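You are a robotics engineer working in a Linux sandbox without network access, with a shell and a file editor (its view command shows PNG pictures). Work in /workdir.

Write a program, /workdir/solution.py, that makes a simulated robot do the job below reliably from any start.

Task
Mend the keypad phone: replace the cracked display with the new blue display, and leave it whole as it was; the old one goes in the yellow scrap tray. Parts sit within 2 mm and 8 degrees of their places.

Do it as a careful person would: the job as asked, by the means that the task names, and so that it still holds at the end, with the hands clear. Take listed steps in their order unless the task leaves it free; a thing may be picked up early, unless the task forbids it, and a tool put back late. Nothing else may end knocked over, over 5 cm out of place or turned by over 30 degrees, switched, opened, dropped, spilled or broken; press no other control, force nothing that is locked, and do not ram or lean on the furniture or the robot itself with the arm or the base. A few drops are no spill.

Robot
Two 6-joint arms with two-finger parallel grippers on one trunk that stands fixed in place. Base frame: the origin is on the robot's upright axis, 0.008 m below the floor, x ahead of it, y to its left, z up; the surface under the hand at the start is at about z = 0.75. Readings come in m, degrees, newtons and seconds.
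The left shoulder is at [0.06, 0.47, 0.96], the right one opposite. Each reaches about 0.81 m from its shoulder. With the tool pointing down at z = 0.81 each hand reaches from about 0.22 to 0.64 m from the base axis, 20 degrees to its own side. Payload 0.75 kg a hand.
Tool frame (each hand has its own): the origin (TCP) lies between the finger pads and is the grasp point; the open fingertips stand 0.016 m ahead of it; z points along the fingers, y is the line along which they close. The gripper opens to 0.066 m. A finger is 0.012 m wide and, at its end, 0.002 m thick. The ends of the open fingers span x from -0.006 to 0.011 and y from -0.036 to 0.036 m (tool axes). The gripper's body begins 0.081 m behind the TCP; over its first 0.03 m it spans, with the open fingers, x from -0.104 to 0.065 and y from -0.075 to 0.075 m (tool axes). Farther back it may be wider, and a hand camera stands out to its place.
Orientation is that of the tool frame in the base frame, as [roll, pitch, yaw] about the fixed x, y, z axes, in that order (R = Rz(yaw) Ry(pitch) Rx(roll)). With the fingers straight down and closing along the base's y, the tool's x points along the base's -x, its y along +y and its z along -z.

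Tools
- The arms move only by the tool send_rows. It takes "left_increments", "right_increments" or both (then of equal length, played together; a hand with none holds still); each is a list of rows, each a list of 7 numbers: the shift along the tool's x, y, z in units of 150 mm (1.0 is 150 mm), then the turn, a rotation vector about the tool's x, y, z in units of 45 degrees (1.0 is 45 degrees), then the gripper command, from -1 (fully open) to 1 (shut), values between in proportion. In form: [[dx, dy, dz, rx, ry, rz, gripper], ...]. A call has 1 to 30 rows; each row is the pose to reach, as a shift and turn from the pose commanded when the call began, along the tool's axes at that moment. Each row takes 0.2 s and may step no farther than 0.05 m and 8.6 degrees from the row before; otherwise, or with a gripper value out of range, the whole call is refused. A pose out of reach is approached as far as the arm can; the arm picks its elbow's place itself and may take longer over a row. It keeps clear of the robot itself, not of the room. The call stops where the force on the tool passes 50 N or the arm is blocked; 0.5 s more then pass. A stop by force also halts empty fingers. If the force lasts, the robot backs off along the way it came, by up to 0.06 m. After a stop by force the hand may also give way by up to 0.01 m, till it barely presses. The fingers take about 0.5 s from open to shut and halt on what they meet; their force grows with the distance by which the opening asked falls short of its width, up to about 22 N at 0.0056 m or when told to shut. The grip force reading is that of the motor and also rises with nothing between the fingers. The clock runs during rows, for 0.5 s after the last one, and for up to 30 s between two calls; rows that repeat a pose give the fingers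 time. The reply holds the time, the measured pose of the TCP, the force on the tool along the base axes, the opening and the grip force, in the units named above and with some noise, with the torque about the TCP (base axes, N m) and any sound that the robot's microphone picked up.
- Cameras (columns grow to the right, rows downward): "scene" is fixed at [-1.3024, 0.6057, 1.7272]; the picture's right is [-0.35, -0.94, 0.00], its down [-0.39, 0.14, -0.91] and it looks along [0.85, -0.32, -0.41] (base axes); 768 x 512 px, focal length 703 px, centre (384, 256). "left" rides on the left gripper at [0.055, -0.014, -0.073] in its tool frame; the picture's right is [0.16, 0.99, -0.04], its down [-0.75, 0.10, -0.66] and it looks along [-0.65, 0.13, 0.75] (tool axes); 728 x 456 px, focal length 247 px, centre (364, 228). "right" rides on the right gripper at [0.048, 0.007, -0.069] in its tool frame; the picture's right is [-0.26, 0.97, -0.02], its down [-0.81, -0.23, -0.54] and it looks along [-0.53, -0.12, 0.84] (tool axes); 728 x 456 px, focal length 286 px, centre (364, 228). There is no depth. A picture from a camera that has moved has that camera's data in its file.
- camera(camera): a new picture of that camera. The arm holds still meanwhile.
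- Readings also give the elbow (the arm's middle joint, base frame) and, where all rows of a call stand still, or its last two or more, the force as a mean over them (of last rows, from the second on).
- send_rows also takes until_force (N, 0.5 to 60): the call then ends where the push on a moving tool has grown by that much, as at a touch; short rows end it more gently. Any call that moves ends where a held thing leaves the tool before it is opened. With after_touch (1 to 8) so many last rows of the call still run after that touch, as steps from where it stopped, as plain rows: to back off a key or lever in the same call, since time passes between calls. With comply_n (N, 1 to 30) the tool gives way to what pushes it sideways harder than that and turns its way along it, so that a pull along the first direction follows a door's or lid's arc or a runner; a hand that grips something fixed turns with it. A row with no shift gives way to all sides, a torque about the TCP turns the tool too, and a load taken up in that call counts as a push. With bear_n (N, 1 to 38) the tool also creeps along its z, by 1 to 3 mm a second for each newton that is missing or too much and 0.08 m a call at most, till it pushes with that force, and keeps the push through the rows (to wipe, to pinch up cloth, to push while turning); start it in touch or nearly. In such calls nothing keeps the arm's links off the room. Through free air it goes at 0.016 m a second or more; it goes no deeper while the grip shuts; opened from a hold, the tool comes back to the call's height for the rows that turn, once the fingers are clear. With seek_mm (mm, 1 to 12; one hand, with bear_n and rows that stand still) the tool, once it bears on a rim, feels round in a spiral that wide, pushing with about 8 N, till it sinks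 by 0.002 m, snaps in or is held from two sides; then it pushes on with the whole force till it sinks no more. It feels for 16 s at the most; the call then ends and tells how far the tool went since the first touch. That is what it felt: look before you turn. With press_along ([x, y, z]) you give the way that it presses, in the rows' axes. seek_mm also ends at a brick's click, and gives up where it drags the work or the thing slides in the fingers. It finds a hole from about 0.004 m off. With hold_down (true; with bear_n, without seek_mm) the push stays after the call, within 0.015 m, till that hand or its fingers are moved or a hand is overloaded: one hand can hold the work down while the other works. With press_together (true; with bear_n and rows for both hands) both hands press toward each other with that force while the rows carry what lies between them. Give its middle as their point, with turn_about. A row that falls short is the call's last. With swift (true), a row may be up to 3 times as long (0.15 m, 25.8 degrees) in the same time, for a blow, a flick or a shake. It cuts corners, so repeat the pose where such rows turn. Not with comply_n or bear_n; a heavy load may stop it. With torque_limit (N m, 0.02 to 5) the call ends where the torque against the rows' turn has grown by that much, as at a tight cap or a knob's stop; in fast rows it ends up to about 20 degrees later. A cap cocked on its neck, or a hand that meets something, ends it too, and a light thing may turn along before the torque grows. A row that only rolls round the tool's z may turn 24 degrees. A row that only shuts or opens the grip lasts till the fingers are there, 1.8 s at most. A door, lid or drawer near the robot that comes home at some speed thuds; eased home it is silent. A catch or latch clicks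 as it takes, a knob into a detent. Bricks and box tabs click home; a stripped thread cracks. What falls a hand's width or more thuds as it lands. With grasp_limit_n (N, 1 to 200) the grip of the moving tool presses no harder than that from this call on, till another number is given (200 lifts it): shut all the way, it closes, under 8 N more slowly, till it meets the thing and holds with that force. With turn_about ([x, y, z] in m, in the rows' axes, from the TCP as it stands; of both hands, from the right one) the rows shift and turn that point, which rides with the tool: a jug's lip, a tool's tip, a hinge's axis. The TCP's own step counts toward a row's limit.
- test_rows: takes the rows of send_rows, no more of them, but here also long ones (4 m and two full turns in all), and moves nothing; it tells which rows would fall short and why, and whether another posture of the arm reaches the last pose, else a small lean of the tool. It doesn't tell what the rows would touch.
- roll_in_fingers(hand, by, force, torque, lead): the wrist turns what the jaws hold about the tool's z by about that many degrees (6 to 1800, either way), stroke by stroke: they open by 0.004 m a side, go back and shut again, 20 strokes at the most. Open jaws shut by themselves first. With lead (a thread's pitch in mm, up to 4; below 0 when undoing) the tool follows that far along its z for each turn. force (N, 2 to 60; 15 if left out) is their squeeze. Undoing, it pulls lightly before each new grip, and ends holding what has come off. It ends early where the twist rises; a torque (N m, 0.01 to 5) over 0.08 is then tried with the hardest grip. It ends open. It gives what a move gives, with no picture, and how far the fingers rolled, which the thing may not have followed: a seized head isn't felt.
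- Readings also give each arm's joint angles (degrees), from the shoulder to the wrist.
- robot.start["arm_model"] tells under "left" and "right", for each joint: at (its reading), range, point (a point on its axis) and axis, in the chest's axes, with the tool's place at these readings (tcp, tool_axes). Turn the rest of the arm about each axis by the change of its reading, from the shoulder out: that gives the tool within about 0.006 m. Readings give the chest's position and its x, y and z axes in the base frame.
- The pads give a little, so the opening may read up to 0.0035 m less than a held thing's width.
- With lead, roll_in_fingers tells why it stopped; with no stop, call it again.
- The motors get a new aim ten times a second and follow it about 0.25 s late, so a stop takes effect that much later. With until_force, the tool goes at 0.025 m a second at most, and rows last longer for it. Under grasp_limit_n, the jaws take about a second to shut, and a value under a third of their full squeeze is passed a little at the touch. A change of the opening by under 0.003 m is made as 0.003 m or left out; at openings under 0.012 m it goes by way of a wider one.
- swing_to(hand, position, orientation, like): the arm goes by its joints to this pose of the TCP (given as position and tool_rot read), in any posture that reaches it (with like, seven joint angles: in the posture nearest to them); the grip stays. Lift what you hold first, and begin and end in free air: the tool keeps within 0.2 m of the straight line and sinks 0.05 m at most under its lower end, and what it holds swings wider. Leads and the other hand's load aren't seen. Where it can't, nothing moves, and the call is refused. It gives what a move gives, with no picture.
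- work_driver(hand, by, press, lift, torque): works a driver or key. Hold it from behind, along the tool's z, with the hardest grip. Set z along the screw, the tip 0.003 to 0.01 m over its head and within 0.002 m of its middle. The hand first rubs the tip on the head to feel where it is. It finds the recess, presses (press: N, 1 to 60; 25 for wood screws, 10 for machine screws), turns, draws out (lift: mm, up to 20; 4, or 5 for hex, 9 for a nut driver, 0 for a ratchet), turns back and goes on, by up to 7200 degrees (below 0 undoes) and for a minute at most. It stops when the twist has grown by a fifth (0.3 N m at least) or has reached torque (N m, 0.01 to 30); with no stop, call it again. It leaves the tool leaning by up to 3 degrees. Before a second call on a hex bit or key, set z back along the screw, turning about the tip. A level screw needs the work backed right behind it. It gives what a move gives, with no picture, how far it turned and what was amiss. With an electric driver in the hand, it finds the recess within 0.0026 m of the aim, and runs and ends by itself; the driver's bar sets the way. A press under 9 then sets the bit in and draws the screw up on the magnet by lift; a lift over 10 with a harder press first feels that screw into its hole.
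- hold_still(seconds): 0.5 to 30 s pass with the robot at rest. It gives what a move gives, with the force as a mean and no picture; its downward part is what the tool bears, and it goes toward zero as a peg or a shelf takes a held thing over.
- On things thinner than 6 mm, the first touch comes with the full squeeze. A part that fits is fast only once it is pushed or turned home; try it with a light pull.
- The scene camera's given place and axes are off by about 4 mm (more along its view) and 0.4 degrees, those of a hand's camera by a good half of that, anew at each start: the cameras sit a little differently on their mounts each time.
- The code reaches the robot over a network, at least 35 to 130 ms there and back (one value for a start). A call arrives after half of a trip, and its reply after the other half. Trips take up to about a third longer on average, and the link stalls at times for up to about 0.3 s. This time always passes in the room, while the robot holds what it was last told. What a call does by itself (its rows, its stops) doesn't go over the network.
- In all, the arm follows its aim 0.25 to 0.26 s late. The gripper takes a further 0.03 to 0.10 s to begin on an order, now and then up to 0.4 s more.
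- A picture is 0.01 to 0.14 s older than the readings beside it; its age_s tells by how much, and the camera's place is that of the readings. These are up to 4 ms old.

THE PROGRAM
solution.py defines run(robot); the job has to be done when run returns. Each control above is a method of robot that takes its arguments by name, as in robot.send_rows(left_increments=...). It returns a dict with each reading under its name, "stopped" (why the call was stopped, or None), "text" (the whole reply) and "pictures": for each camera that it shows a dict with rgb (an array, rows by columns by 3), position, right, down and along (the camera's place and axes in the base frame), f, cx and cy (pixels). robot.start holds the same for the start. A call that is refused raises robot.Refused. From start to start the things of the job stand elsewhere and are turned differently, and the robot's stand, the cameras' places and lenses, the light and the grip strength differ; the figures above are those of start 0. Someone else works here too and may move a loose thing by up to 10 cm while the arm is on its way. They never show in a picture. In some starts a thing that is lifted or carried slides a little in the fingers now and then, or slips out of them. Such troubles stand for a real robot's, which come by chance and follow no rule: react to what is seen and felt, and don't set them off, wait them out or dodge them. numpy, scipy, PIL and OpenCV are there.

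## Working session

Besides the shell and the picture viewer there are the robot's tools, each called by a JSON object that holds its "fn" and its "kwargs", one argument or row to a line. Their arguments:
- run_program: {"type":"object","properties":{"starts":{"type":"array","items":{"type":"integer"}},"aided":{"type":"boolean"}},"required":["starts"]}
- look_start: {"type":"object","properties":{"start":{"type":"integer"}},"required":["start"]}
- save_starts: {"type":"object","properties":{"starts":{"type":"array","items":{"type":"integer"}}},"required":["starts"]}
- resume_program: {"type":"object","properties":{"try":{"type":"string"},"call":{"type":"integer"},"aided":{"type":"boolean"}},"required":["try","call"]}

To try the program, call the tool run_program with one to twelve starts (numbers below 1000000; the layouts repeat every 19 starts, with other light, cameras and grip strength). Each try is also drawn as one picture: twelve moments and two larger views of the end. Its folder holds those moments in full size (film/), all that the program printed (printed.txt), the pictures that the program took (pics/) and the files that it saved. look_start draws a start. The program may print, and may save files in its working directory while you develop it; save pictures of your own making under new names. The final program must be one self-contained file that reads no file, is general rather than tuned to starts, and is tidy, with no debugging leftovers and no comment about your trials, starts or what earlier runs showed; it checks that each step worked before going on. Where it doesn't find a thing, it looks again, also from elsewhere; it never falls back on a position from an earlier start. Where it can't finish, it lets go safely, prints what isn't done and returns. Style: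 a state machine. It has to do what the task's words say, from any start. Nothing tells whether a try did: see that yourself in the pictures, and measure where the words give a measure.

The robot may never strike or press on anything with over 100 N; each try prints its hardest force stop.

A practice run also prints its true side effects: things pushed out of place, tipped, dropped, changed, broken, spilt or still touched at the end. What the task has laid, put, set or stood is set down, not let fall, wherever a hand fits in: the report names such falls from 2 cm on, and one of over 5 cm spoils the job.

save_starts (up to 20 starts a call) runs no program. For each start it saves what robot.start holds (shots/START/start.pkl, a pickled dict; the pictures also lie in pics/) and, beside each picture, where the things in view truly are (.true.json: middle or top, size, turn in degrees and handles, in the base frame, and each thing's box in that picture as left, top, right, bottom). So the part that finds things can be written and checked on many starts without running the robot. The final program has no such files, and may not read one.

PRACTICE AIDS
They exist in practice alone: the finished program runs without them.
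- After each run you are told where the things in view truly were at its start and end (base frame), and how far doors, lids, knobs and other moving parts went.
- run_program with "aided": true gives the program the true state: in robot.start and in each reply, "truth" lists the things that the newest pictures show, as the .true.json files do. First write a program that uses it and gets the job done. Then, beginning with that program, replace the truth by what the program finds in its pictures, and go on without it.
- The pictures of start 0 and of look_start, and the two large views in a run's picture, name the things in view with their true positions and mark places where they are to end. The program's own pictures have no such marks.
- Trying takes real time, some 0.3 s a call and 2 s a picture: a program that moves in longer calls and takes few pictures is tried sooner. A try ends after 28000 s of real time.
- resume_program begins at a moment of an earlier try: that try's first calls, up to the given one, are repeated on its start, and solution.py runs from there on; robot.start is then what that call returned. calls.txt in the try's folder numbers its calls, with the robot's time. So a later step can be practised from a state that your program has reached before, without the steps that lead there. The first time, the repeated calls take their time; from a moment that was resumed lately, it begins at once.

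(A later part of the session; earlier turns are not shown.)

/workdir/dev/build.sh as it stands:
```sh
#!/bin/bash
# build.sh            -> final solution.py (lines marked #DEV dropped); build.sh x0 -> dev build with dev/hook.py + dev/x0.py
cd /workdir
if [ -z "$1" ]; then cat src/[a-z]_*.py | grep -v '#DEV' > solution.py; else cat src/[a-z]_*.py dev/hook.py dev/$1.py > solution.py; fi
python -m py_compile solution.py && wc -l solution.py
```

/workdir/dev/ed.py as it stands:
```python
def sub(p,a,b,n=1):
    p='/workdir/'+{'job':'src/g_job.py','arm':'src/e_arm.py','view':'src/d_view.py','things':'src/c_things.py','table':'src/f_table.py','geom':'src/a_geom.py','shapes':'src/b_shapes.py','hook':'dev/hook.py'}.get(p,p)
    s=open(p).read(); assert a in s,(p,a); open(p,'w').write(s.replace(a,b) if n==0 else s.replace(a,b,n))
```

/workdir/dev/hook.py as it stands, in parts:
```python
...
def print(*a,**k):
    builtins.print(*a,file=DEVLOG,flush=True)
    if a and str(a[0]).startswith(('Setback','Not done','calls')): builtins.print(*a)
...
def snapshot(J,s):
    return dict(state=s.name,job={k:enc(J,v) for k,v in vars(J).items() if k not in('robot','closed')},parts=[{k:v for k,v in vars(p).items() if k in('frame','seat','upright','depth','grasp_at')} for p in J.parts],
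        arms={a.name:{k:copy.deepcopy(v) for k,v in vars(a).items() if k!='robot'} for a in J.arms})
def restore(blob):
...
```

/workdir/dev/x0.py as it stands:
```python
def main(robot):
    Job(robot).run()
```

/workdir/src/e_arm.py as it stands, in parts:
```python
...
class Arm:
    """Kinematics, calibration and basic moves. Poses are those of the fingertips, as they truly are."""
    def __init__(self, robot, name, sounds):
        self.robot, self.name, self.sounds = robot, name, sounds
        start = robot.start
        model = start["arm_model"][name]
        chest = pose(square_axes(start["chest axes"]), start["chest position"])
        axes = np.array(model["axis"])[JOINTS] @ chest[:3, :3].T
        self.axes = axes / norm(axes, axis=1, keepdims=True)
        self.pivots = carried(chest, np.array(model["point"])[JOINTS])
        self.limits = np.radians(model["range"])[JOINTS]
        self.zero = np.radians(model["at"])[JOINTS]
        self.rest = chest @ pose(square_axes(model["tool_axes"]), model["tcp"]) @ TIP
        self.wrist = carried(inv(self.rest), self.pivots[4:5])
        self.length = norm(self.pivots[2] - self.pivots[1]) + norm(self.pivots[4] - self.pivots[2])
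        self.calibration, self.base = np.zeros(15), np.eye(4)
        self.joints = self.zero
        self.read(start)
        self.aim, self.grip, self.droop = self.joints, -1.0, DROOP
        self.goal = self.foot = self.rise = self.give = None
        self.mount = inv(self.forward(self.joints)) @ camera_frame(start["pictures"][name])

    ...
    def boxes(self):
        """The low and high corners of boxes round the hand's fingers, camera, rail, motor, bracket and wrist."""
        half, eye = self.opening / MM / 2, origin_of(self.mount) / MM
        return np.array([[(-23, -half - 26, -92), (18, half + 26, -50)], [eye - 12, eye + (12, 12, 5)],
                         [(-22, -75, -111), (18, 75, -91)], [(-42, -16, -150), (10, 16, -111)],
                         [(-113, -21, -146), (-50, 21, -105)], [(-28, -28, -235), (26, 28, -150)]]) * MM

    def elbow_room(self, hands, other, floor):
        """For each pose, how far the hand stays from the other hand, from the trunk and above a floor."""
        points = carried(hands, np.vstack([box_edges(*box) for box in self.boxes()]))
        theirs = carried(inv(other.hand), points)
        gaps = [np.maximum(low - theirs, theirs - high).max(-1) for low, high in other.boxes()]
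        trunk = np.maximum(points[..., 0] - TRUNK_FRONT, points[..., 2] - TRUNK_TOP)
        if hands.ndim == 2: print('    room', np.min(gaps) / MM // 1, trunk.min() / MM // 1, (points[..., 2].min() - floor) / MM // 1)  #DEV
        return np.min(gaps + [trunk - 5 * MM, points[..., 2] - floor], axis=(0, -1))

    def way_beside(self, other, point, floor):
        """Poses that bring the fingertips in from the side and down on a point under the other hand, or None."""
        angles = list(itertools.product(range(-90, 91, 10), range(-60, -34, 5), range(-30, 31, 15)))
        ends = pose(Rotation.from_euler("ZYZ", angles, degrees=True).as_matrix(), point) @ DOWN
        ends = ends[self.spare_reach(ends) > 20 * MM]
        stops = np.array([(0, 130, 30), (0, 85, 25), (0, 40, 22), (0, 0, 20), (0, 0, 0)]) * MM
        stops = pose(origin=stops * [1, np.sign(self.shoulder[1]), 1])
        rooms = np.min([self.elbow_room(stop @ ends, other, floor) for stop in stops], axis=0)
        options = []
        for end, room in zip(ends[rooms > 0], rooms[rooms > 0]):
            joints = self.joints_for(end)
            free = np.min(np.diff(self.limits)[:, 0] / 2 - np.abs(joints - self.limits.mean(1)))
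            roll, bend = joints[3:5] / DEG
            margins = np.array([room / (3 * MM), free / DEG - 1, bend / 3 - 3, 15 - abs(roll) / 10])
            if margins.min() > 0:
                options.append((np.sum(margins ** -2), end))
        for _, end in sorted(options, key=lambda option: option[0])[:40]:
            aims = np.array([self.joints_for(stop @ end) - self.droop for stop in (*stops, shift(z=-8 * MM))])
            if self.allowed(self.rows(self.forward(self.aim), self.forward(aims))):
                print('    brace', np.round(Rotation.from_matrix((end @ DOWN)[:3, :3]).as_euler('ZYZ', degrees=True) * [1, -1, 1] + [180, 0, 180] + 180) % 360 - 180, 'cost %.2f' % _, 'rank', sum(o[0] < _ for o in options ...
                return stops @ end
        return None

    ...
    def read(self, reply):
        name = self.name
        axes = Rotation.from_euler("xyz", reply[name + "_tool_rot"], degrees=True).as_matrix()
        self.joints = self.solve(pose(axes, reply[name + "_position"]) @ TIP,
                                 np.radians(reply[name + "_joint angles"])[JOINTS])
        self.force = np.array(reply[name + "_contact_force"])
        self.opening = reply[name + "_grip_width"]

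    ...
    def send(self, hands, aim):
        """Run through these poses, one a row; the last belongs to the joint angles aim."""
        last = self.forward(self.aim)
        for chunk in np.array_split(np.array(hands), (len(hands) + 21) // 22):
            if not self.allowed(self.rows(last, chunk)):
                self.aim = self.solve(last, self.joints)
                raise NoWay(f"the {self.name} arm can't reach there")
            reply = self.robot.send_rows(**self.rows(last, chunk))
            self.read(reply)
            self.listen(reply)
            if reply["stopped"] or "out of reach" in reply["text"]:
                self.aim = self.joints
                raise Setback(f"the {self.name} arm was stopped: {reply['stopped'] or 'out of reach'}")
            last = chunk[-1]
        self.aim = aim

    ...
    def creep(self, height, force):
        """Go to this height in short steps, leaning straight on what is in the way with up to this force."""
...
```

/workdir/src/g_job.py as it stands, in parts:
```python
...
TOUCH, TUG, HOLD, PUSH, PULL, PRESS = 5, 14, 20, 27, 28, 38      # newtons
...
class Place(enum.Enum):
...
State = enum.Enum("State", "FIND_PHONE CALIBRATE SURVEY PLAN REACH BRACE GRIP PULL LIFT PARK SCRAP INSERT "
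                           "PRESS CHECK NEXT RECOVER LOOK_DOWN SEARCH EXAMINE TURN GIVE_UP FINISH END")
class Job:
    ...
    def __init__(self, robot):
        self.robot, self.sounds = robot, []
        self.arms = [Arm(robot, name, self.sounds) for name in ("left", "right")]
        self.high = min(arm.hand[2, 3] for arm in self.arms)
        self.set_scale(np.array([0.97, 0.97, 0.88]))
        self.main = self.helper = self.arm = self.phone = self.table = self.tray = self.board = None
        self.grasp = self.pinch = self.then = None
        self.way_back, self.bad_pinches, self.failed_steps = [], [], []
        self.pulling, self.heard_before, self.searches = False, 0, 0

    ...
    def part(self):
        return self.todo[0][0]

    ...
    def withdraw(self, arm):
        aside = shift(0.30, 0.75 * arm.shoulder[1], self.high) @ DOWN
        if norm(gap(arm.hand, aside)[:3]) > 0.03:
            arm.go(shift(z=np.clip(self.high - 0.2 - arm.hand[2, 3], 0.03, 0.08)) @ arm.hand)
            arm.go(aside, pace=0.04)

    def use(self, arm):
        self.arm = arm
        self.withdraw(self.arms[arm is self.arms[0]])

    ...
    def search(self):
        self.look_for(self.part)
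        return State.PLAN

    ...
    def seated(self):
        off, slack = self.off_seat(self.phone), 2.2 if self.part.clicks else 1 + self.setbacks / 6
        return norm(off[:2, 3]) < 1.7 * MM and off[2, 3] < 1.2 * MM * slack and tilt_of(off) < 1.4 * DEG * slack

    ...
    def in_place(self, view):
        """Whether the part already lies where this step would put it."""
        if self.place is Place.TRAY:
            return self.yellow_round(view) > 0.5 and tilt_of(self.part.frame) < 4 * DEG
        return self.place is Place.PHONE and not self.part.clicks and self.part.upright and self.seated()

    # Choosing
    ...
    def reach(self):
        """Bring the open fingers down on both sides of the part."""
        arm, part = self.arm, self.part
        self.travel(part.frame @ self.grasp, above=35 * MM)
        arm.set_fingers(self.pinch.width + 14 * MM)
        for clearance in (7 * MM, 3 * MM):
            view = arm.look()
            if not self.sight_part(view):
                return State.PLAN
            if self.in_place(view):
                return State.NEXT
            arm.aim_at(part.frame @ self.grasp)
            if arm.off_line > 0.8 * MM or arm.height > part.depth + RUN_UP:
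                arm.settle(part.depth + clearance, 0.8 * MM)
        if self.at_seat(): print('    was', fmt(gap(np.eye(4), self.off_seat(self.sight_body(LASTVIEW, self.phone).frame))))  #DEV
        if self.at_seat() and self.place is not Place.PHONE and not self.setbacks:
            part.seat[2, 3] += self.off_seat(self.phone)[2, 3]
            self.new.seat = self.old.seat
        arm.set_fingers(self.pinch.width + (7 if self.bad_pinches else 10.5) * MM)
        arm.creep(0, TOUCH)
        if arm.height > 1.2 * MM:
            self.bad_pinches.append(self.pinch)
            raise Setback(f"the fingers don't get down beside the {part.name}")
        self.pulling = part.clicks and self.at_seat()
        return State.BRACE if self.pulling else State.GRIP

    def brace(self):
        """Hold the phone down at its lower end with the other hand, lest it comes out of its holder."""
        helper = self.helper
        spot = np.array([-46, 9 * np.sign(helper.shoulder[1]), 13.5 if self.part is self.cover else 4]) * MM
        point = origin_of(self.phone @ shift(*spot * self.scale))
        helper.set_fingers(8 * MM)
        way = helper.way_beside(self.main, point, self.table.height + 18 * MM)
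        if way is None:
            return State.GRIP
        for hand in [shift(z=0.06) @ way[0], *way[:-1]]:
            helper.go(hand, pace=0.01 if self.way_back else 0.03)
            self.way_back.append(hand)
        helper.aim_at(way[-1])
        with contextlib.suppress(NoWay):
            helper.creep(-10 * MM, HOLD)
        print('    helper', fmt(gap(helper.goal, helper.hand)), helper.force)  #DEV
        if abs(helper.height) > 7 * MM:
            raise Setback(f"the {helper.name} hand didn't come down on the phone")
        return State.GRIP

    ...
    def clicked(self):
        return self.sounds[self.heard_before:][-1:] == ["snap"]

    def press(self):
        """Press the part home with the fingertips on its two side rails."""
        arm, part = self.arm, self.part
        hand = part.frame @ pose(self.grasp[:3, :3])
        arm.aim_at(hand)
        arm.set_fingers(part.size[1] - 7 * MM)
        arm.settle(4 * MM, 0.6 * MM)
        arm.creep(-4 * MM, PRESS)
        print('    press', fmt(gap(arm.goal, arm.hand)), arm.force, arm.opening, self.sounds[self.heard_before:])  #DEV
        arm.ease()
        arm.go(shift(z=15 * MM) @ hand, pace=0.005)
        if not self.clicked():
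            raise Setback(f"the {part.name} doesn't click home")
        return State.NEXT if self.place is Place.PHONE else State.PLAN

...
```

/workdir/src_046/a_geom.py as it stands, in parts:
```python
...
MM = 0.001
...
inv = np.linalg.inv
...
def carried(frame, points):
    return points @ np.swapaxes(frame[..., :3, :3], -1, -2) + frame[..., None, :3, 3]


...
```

```bash
cd /workdir/dev && python - <<'E'
exec(open('ed.py').read())
sub('arm','''        self.goal = self.foot = self.rise = self.give = None
''','''        self.other = self.goal = self.foot = self.rise = self.give = None
''')
sub('arm','''            if reply["stopped"] or "out of reach" in reply["text"]:
''','''            if reply["stopped"]:                # a stop also leaves the other arm aimed at where it stands
                self.other.read(reply)
                self.other.aim = self.other.joints
            if reply["stopped"] or "out of reach" in reply["text"]:
''')
sub('arm','''    def elbow_room(self, hands, other, floor):''','''    def elbow_room(self, hands, floor):''')
sub('arm','''carried(inv(other.hand), points)''','''carried(inv(self.other.hand), points)''')
sub('arm','''for low, high in other.boxes()]''','''for low, high in self.other.boxes()]''')
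sub('arm','''def way_beside(self, other, point, floor):''','''def way_beside(self, point, floor):''')
sub('arm','''self.elbow_room(stop @ ends, other, floor)''','''self.elbow_room(stop @ ends, floor)''')
sub('arm','''self.elbow_room(end, other, floor)''','''self.elbow_room(end, floor)''')
sub('job','''helper.way_beside(self.main, point,''','''helper.way_beside(point,''')
sub('job','''        self.arms = [Arm(robot, name, self.sounds) for name in ("left", "right")]
''','''        left, right = self.arms = [Arm(robot, name, self.sounds) for name in ("left", "right")]
        left.other, right.other = right, left
''')
sub('job','''self.withdraw(self.arms[arm is self.arms[0]])''','''self.withdraw(arm.other)''')
sub('job','''        arm.creep(-4 * MM, PRESS)
''','''        with contextlib.suppress(Setback):      # a stop by force only ends the push
            arm.creep(-4 * MM, PRESS)
''')
sub('job','''        return self.place is Place.PHONE and not self.part.clicks and self.part.upright and self.seated()
''','''        fast = self.clicked() or not self.part.clicks
        return self.place is Place.PHONE and fast and self.part.upright and self.seated()
''')
sub('job','''            if self.in_place(view):
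                return State.NEXT
''','''            if self.in_place(view):
                return State.CHECK if part.clicks else State.NEXT
''')
sub('hook',"if k!='robot'} for a in J.arms","if k not in('robot','other')} for a in J.arms")
E
cd ..; grep -n "^#\|Setback\|test \|heard\|peck\|push\|press \|check\|held\|take\|down \|width" runs/053_start158/dev.txt | sed -n '/#5[0-9][0-9] /,$p' | cut -c1-170 | awk 'NR<22 || /cover/{f=1} NR>=22 && NR<70 && !/cover/{f=0} f' | head -120
```

```text
225:#514 NEXT display clamp
226:#514 PLAN cracked display
228:#514 REACH cracked display
229:    #521 take [0.6 -0.7 1.2 | 0.1 -0.8 -0.1] view 1.00 match 0.99
232:    #528 take [0.2 0.5 0.0 | 0.4 -0.6 0.2] view 1.00 match 0.99
239:#538 GRIP cracked display
240:    width 32.8 for 33.6 [0.5 0.1 0.4 | -0.2 0.0 -0.2]
241:#540 LIFT cracked display
249:#554 SCRAP cracked display
250:    #559 held [0.5 0.2 -0.6 | 0.0 -0.4 -0.1] view 0.77 match 0.94
265:    #592 take [0.4 -0.6 0.3 | -0.3 -0.8 0.0] view 1.00 match 0.96
269:#592 NEXT cracked display
270:#592 PLAN new display
272:#592 REACH new display
273:    #599 take [-1.4 1.7 0.4 | 0.4 -0.3 -0.1] view 1.00 match 0.97
277:    #608 take [0.3 0.2 -2.6 | -0.1 7.6 -0.2] view 1.00 match 0.72
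282:      test left hand would fall short: row 1 (row 1: joint 2 at its end (1 is at the shoulder); short by 0.003 m and 0.0 degrees; no clear posture reaches the last po
283:Setback: the left arm can't reach there
284:#619 RECOVER new display
285:#621 PLAN new display
287:#621 REACH new display
467:#943 PLAN front cover
469:#943 REACH front cover
470:    #948 take [-0.1 -0.3 0.5 | 0.1 -0.2 -0.0] view 0.78 match 1.00
473:    #955 take [-0.1 0.1 -0.1 | 0.1 -0.1 0.0] view 0.81 match 1.00
486:#981 GRIP front cover
487:    width 45.8 for 46.0 [-0.2 0.8 0.5 | -0.2 -0.2 0.2]
488:#983 LIFT front cover
491:#987 INSERT front cover
492:      #991 heard None stopped stopped in row 5 (left hand): the held thing left the tool; the commanded pose is now the measured one [[1.6, -1.9, -3.7]]
493:Setback: the left arm was stopped: stopped in row 5 (left hand): the held thing left the tool; the commanded pose is now the measured one
494:#991 RECOVER front cover
495:#993 LOOK_DOWN front cover
496:    #998 down [-21.4 38.4 -58.2 | 2.5 -0.3 1.0] view 1.00 match 0.83
497:#998 PLAN front cover
499:#998 REACH front cover
500:    #1003 take [0.8 0.5 0.7 | -2.1 0.3 -0.1] view 0.81 match 1.00
506:    #1016 take [0.5 -0.0 -0.3 | 0.1 -0.0 0.1] view 0.78 match 1.00
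511:Setback: the fingers don't get down beside the front cover
512:#1026 RECOVER front cover
513:#1028 PLAN front cover
515:#1028 REACH front cover
516:    #1035 take [-0.1 -0.2 0.3 | 0.3 -0.0 -0.1] view 0.78 match 1.00
518:    #1040 take [-0.2 0.2 -0.0 | 0.0 -0.1 0.1] view 0.78 match 0.98
523:Setback: the fingers don't get down beside the front cover
524:#1050 RECOVER front cover
525:#1052 PLAN front cover
527:#1052 REACH front cover
528:    #1059 take [-0.0 -0.0 0.3 | -0.1 0.1 -0.2] view 0.57 match 1.00
532:    #1068 take [0.4 0.2 -0.2 | -0.1 0.1 0.0] view 0.54 match 1.00
537:#1078 GRIP front cover
538:    width 6.5 for 7.3 [0.2 0.0 -0.3 | -0.1 -0.1 -0.0]
539:#1080 LIFT front cover
544:#1088 PARK front cover
546:    #1093 held [0.2 -0.0 -0.8 | -0.6 -0.2 -0.0] view 0.43 match 0.96
554:#1113 PLAN front cover
556:#1113 REACH front cover
557:    #1120 take [-0.4 -0.6 0.3 | 0.2 -0.1 0.0] view 0.79 match 1.00
559:    #1125 take [-0.2 0.1 0.3 | 0.2 -0.0 0.1] view 0.79 match 1.00
567:#1141 GRIP front cover
568:    width 45.8 for 46.0 [-0.3 0.9 -0.1 | 0.1 -0.1 -0.0]
569:#1143 LIFT front cover
573:#1149 INSERT front cover
574:      #1155 heard None stopped stopped in row 6 (left hand): the held thing left the tool; the commanded pose is now the measured one [[-3.9, 2.8, 0.9]]
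575:Setback: the left arm was stopped: stopped in row 6 (left hand): the held thing left the tool; the commanded pose is now the measured one
576:#1155 RECOVER front cover
577:#1157 LOOK_DOWN front cover
578:    #1162 down [4.1 2.0 -34.0 | -13.5 0.4 -1.1] view 1.00 match 0.81
579:#1162 PLAN front cover
581:#1162 REACH front cover
582:    #1167 take [0.7 -0.2 2.3 | -1.9 -0.0 0.2] view 0.82 match 0.94
585:    #1174 take [0.0 0.5 -0.1 | -0.2 -0.1 0.0] view 0.81 match 0.93
591:#1186 GRIP front cover
592:    width 45.8 for 46.0 [0.3 -0.4 0.2 | -0.0 -0.2 -0.2]
593:#1188 LIFT front cover
599:#1198 INSERT front cover
604:    #1211 held [0.3 -0.5 -0.7 | 0.1 -0.0 -0.5] view 0.74 match 0.91
610:    peck [0.0 -0.3 1.8 | -0.1 0.1 -0.2] [ 0.3 -1.2  5.1] []
626:    push [0.8 -0.1 0.7 | -0.4 -0.1 -0.2] [ 2.1 -1.3 30.9] []
627:#1257 CHECK front cover
628:    #1260 check [-0.4 -0.2 1.3 | -1.5 1.2 -0.8] view 0.79 match 0.87
631:#1260 PRESS front cover
653:    press [0.0 1.4 -1.4 | -0.1 0.1 0.1] [-1.2  2.9 43.5] 0.0387 []
654:Setback: the front cover doesn't click home
655:#1310 RECOVER front cover
656:#1312 PLAN front cover
658:#1312 REACH front cover
659:    #1317 take [0.6 0.3 0.7 | -0.4 0.2 0.3] view 0.78 match 0.89
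661:    #1322 take [-0.4 -0.0 -0.4 | -1.9 1.3 -0.0] view 0.81 match 0.89
668:#1332 BRACE front cover
699:#1399 GRIP front cover
700:    width 45.8 for 46.0 [-0.9 -0.1 0.2 | 0.1 0.2 0.0]
701:#1401 PULL front cover
717:    #1448 held [0.6 -0.3 -0.5 | -1.9 1.1 1.1] view 0.75 match 0.96
722:#1448 LIFT front cover
725:#1452 INSERT front cover
728:    #1461 held [-0.0 0.0 -0.2 | -0.3 -0.0 -0.1] view 0.74 match 0.92
739:    peck [0.2 -0.3 0.3 | -0.3 -0.1 -0.2] [-3.2  3.2  6.2] []
742:      #1487 heard snap stopped None [[-0.7, 2.6, 5.9]]
754:    push [0.2 0.3 -0.9 | -0.6 -0.1 -0.2] [ 0.5  1.6 29.1] ['snap']
755:#1513 CHECK front cover
756:    #1516 check [-0.7 -0.2 -0.3 | -0.5 -0.2 -0.2] view 0.78 match 0.86
759:#1516 NEXT front cover
760:#1516 FINISH 
```

```bash
cd /workdir && cat dev/resume.py; python -W ignore dev/resume.py 053_start165 1002; ls runs | tail -5
```

```text
# resume.py RUN CALL [xN] : dev build that restores the Job at that call; dev/xN.py may define exp(J,state)
import sys,pickle,zlib,base64,os
d=pickle.load(open(f'/workdir/runs/{sys.argv[1]}/log.pkl','rb')); c=int(sys.argv[2])
blob=base64.b64encode(zlib.compress(pickle.dumps((d['calls'][0][2],c,d['snaps'][c])))).decode()
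body=open(f'/workdir/dev/{sys.argv[3]}.py').read() if len(sys.argv)>3 else 'def exp(J,s): J.run()\n'
open('/workdir/dev/xr.py','w').write(body+f'BLOB={blob!r}\ndef main(robot): exp(*restore(BLOB))\n'); os.system('/workdir/dev/build.sh xr')
1735 solution.py
053_start162
053_start163
053_start164
053_start165
053_start166
```

{"fn": "resume_program", "kwargs": {
  "try": "053_start165",
  "call": 1002,
  "aided": true
}}

```text
start 165: the program ran to its end; ended at 992 s after 468 calls; force stops 1, the hardest at 53 N; side effects: none; picture: runs/054_start165/film.png
truly, at the start (base frame, m): new blue display middle [0.525, 0.066, 0.751], turned -162.0 degrees; white keypad middle [0.466, -0.107, 0.759], turned -95.0 degrees; keypad phone body middle [0.496, -0.11, 0.75], turned -95.0 degrees; red front cover middle [0.496, -0.11, 0.76], turned -95.0 degrees; cracked display middle [0.518, -0.111, 0.756], turned -95.0 degrees; scrap top [0.457, -0.333, 0.738], turned 27.0 degrees; yellow scrap tray middle [0.457, -0.333, 0.746], turned 27.0 degrees; spare part board middle [0.524, 0.071, 0.741], turned 174.0 degrees; brass thumb nut middle [0.401, 0.374, 0.749], turned -97.0 degrees; leaflet middle [0.731, -0.141, 0.874], turned -83.0 degrees
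truly, at the end (base frame, m): new blue display middle [0.518, -0.111, 0.756], turned -94.0 degrees; white keypad middle [0.466, -0.107, 0.759], turned -94.0 degrees; keypad phone body middle [0.496, -0.11, 0.75], turned -95.0 degrees; steel display clamp middle [0.521, -0.112, 0.758], turned -94.0 degrees; red front cover middle [0.496, -0.11, 0.76], turned -94.0 degrees; cracked display middle [0.457, -0.33, 0.741], turned -138.0 degrees; scrap top [0.457, -0.333, 0.738], turned 27.0 degrees; brass thumb nut middle [0.401, 0.374, 0.749], turned -97.0 degrees; brass thumb nut middle [0.411, 0.452, 0.749], turned -97.0 degrees; yellow screen adapter middle [0.475, 0.365, 0.751], turned -97.0 degrees; yellow scrap tray middle [0.457, -0.333, 0.746], turned 27.0 degrees; red power adapter middle [0.485, 0.442, 0.751], turned -97.0 degrees; fixture parts board middle [0.48, 0.405, 0.741], turned -97.0 degrees; blue processor board middle [0.553, 0.355, 0.749], turned -97.0 degrees
Setback: the right arm was stopped: stopped in row 1 (right hand): the held thing left the tool; the commanded pose is now the measured one
Setback: the keypad sits askew
calls 1471 pictures 13 real s 207
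```

```bash
cd /workdir && grep "^#\|Setback\|test \|heard\|peck\|push\|press \|check\|held\|take\|down \|width\|helper\|apart" runs/054_start165/dev.txt | cut -c1-140 | head -70
```

```text
#1002 BRACE display clamp
    helper [4.0 -2.6 -0.4 | -0.1 -0.6 -0.5] [ 0.2  0.6 22.8]
#1065 GRIP display clamp
    width 41.8 for 42.1 [-0.1 -0.1 -0.1 | 0.1 -0.2 0.2]
#1067 PULL display clamp
      #1089 heard None stopped stopped in row 1 (right hand): the held thing left the tool; the commanded pose is now the measured one [[-0.
Setback: the right arm was stopped: stopped in row 1 (right hand): the held thing left the tool; the commanded pose is now the measured one
#1089 RECOVER display clamp
#1115 LOOK_DOWN display clamp
    #1120 down [-9.6 -7.5 -42.5 | 0.6 0.1 -0.0] view 1.00 match 0.98
#1120 PLAN display clamp
#1120 REACH display clamp
    #1125 take [0.8 -0.4 -0.0 | -0.1 -0.3 0.0] view 1.00 match 0.98
#1125 CHECK display clamp
    #1128 check [-0.1 0.1 0.4 | 0.5 -0.2 0.8] view 1.00 match 0.98
#1128 NEXT display clamp
#1128 CHECK receiver
    #1129 check [1.0 0.3 0.0 | -0.0 -0.0 0.8] view 1.00 match 1.00
#1129 NEXT receiver
#1129 PLAN keypad
#1129 REACH keypad
    #1134 take [0.1 0.3 0.5 | 0.1 0.1 0.5] view 1.00 match 0.92
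    #1143 take [0.2 -0.0 -0.4 | 0.1 -0.5 0.1] view 1.00 match 0.83
#1165 GRIP keypad
    width 39.5 for 40.2 [0.5 -0.1 0.2 | 0.1 -0.1 -0.0]
#1167 LIFT keypad
#1179 INSERT keypad
    #1188 held [-0.5 -0.1 0.2 | -0.7 0.0 -0.6] view 1.00 match 0.77
    peck [0.4 -0.6 0.7 | -0.2 0.0 -0.0] [-3.1 -2.4  5. ] []
    peck [0.8 0.8 1.2 | 0.5 -0.3 0.1] [-1.6 -2.7  7. ] []
    peck [1.0 -0.4 0.3 | 0.1 -0.1 0.1] [ 1.5  0.1 11.2] []
#1264 CHECK keypad
    #1267 check [0.5 -0.2 1.1 | 0.3 -2.0 0.9] view 1.00 match 0.90
Setback: the keypad sits askew
#1267 RECOVER keypad
#1269 PLAN keypad
#1269 REACH keypad
    #1274 take [-0.2 0.0 -0.1 | 0.1 -0.1 0.0] view 1.00 match 0.93
#1274 NEXT keypad
#1274 PLAN front cover
#1274 REACH front cover
    #1279 take [0.4 0.3 0.7 | 0.2 0.2 -0.0] view 0.75 match 1.00
    #1286 take [0.0 -0.5 -0.4 | 0.5 0.1 0.0] view 0.76 match 1.00
#1308 GRIP front cover
    width 49.8 for 49.7 [0.2 -0.5 -0.4 | 0.2 -0.0 0.1]
#1310 LIFT front cover
#1330 INSERT front cover
    #1337 held [-0.0 -0.3 -0.1 | 0.0 0.1 0.0] view 0.73 match 1.00
    peck [-0.6 0.0 1.9 | 0.0 0.0 0.0] [-3.4 -2.7  6. ] []
    push [0.3 -0.0 -1.6 | 0.3 -0.0 0.0] [ 1.9  1.1 19.1] []
#1393 CHECK front cover
    #1396 check [0.0 0.3 1.8 | -0.7 2.0 0.2] view 0.76 match 0.96
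#1396 PRESS front cover
      #1428 heard snap stopped None [[1.3, 1.6, 7.4]]
    press [0.9 -0.2 -3.0 | 0.6 -0.1 0.1] [ 4.   3.2 38.5] 0.0428 ['snap']
#1466 NEXT front cover
#1466 FINISH 
```

```bash
cd /workdir && cat > dev/t66.py <<'E'
import pickle,glob,re,numpy as np
out=[]
for f in sorted(glob.glob('/workdir/runs/0[3-5][0-9]_start*/dev.txt')):
    if int(f.split('/')[-2][:3])<35: continue
    cur=None; row=[]
    for l in open(f):
        m=re.match(r'#(\d+) ([A-Z_]+) (.*)',l)
        if m:
            if cur: row.append('%s %.0f/%.0f%s'%(cur[0],-cur[1],cur[2],cur[3]))
            cur=[m.group(3)[-5:],0,0,''] if m.group(2)=='PULL' else None
        elif cur:
            m=re.search(r'creep ([\d.]+) .*\] \[\s*(\S+)\s+(\S+)\s+(\S+)\s*\]',l)
            if m and not cur[3]: cur[1]=min(cur[1],float(m.group(4))); cur[2]=max(cur[2],float(m.group(1)))
            if 'heard pop' in l: cur[3]+='p'
            if 'left the tool' in l and 'heard' in l: cur[3]+='SLIP'
    if row: out.append(f.split('/')[-2].replace('_start',':')+' '+', '.join(row))
for i in range(0,len(out),2): print('%-62s %s'%(out[i],out[i+1] if i+1<len(out) else ''))
E
python dev/t66.py; grep -A14 "PULL display clamp" runs/053_start165/dev.txt | head -18 | cut -c1-120;  grep -A14 "PULL display clamp" runs/054_start165/dev.txt | head -13 | cut -c1-120
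```

```text
035:102 cover 9/0p, clamp 0/0p                                 035:104 cover 0/0p, clamp 9/3p
035:106 cover 8/2p                                             035:107 cover 0/0p, clamp 0/0p
035:108 cover 0/0p, clamp 6/0p, cover 4/1p                     035:109 cover 6/0p, clamp 5/0p
035:110 cover 5/0p, clamp 9/0p                                 037:101 cover 13/11p, clamp 0/0p, cover 5/2, cover 4/2
037:106 cover 8/2p, clamp 5/2                                  037:111 cover 0/0p, clamp 0/0p
037:112 cover 4/2, clamp 11/8p                                 037:113 cover 0/0p, clamp 0/0p
037:114 cover 0/0p, clamp 6/3                                  037:115 cover 3/1p, clamp 5/1p
037:116 cover 7/1p, clamp 5/0p                                 037:117 cover 17/0p, clamp 0/0p
037:118 cover 0/0p, clamp 5/1p                                 038:113 cover 0/0p, clamp 12/14p
038:116 cover 0/0p, clamp 6/2p, clamp 18/14p                   038:118 cover 5/1p, clamp 0/0p
038:119 cover 4/0p, clamp 6/3p                                 038:120 cover 0/0p, clamp 0/0p
038:121 cover 3/0p, clamp 5/0p                                 038:122 cover 7/2p, clamp 5/1p
038:123 cover 0/0p, clamp 8/1p                                 039:113 cover 0/0p, clamp 4/2p
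039:116 cover 9/2p, clamp 5/0p, clamp 3/2                      039:118 cover 0/0p, clamp 8/1p
039:119 cover 3/1p, clamp 15/5p                                039:120 cover 4/0, clamp 0/0p, clamp 0/0p
039:121 cover 0/0p, clamp 0/0p                                 039:122 cover 18/8p, clamp 12/3p, cover 5/4
039:123 cover 0/0p, clamp 9/2p, cover 4/4                      040:124 cover 3/2, clamp 10/5p
040:125 cover 6/2p, clamp 5/3                                  040:126 cover 4/2, clamp 4/3
040:127 cover 6/0p, clamp 0/0p                                 040:128 cover 0/0p, clamp 4/0p
040:129 cover 5/0p, clamp 0/0p                                 040:130 cover 2/1p, clamp 2/0p
040:131 cover 7/2p, clamp 4/0p, clamp 4/3                      040:132 cover 0/0p, clamp 0/0p
040:133 cover 0/0p, clamp 6/1p                                 041:134 cover 3/0p, clamp 4/2p
041:135 cover 6/3, clamp 0/0p                                  041:136 cover 9/2p, clamp 10/8p
041:137 cover 4/2p, clamp 12/0p                                041:138 cover 10/2, clamp 0/0p
041:139 cover 11/3p, clamp 7/2p                                041:140 cover 0/0p, clamp 8/5p
041:141 cover 0/0p, clamp 0/0p                                 042:135 cover 7/6, clamp 4/3
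042:136 cover 0/0p, clamp 0/0p                                 042:137 cover 0/0p, clamp 11/3p
042:140 cover 7/0p, clamp 8/3p                                 042:141 cover 0/0p, clamp 12/3p
044:136 cover 5/2, clamp 9/1p                                  044:137 cover 0/0p, clamp 10/3p
044:139 cover 7/2p, clamp 14/8p                                044:141 cover 0/0p, clamp 12/3p
044:142 cover 0/0p, clamp 7/0p                                 047:1000 cover 0/0p, clamp 5/2p
047:1002 cover 0/0p, clamp 11/3p                               053:155 cover 5/3, clamp 10/3
053:156 cover 3/0p, clamp 4/1p                                 053:157 cover 0/0p, clamp 0/0p
053:158 cover 0/0p, clamp 5/5p, cover 4/3                      053:159 cover 0/0p, clamp 0/0p
053:160 cover 0/0p, clamp 0/0p, clamp 3/5                      053:161 cover 4/1p, clamp 4/1
053:162 cover 7/1p, clamp 5/1p                                 053:163 cover 12/3p, clamp 0/0p
053:164 cover 10/0p, clamp 10/0p                               053:165 cover 0/0p, clamp 0/0p, clamp 14/22SLIP
053:166 cover 10/3p, clamp 0/0p                                054:165 clamp 14/20SLIP
#437 PULL display clamp
      #439 heard pop stopped None [[-1.5, 0.7, 8.0]]
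        . 439 creep 0.0 1.5 [0.2 0.7 1.7 | -0.2 -0.1 0.1] [ 2.   1.2 -1.6]
        . 441 creep 0.0 2.3 [0.1 0.8 1.8 | -0.2 -0.1 0.1] [ 3.3  3.  -2.4]
        . 443 creep 0.6 2.4 [0.1 0.7 1.5 | -0.2 -0.1 -0.0] [ 4.5  4.5 -2.6]
        . 445 creep 1.5 2.2 [0.1 0.7 1.5 | -0.2 -0.1 -0.0] [ 1.6  1.4 -2.5]
        . 447 creep 2.9 2.2 [0.1 0.6 2.4 | -0.2 -0.2 -0.0] [ 5.4  4.6 -3.9]
        . 451 creep 0.0 3.0 [-0.6 1.5 1.7 | 0.8 0.4 0.3] [ 0.1  0.2 -1.2]
        . 453 creep 0.6 2.8 [-1.7 1.0 1.9 | 0.8 0.6 0.2] [-0.7 -0.1 -1.8]
        . 455 creep 1.5 3.0 [-1.2 -1.2 5.1 | -0.1 0.2 0.1] [ 2.7 -6.6 -3.5]
        . 471 creep 0.0 3.9 [-0.6 0.2 3.6 | -0.3 -0.1 -0.0] [-0.7 -0.8 -2.6]
        . 473 creep 0.0 4.5 [-0.7 0.1 3.6 | -0.4 -0.1 -0.0] [-0.3 -0.1 -1.3]
        . 475 creep 0.6 4.5 [0.0 0.5 5.1 | -0.4 -0.1 -0.1] [-0.8 -0.8 -1.8]
    #476 held [0.2 -0.6 0.3 | 0.5 -0.4 -0.0] view 0.89 match 0.90
    #476 body [0.9 -0.6 0.4 | 0.0 0.2 -0.0] view 0.39 match 0.98
--
#1049 PULL display clamp
        . 1051 creep 0.0 1.5 [-0.2 0.0 -0.0 | -0.1 -0.2 -0.1] [ 4.6  2.9 -4.5]
#1067 PULL display clamp
        . 1069 creep 0.0 1.5 [-0.2 0.2 -0.2 | -0.2 -0.2 -0.0] [ 4.5  3.3 -3.9]
        . 1071 creep 0.6 1.4 [-0.2 0.2 -0.2 | -0.2 -0.2 -0.0] [ 3.9  3.5 -6.8]
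        . 1073 creep 1.5 1.4 [-0.2 0.3 -0.1 | -0.3 -0.3 -0.1] [ 8.8  7.9 -6.5]
        . 1075 creep 2.9 1.5 [-0.2 0.3 -0.1 | -0.3 -0.3 -0.1] [ 4.   3.9 -5.2]
        . 1077 creep 4.9 1.5 [-0.3 0.3 -0.1 | -0.3 -0.3 0.0] [ 2.4  1.9 -7.2]
        . 1079 creep 7.9 1.5 [-0.3 0.4 -0.1 | -0.3 -0.3 0.0] [ 5.   4.8 -9.9]
        . 1081 creep 11.0 1.5 [-0.3 0.4 -0.1 | -0.3 -0.3 0.0] [  5.1   5.1 -11. ]
        . 1083 creep 14.1 1.5 [-0.3 0.5 -0.1 | -0.3 -0.3 0.0] [  3.3   3.3 -13.7]
        . 1085 creep 17.2 1.5 [-0.4 0.5 0.0 | -0.3 -0.3 0.0] [  3.9   2.7 -13.3]
        . 1087 creep 20.3 1.5 [-0.1 0.5 1.6 | -0.4 -0.3 -0.1] [ -0.2  -1.  -10.8]
      #1089 heard None stopped stopped in row 1 (right hand): the held thing left the tool; the commanded pose is now th
Setback: the right arm was stopped: stopped in row 1 (right hand): the held thing left the tool; the commanded pose is n
```

```bash
cd /workdir && dev/build.sh x0
```

```text
1734 solution.py
```

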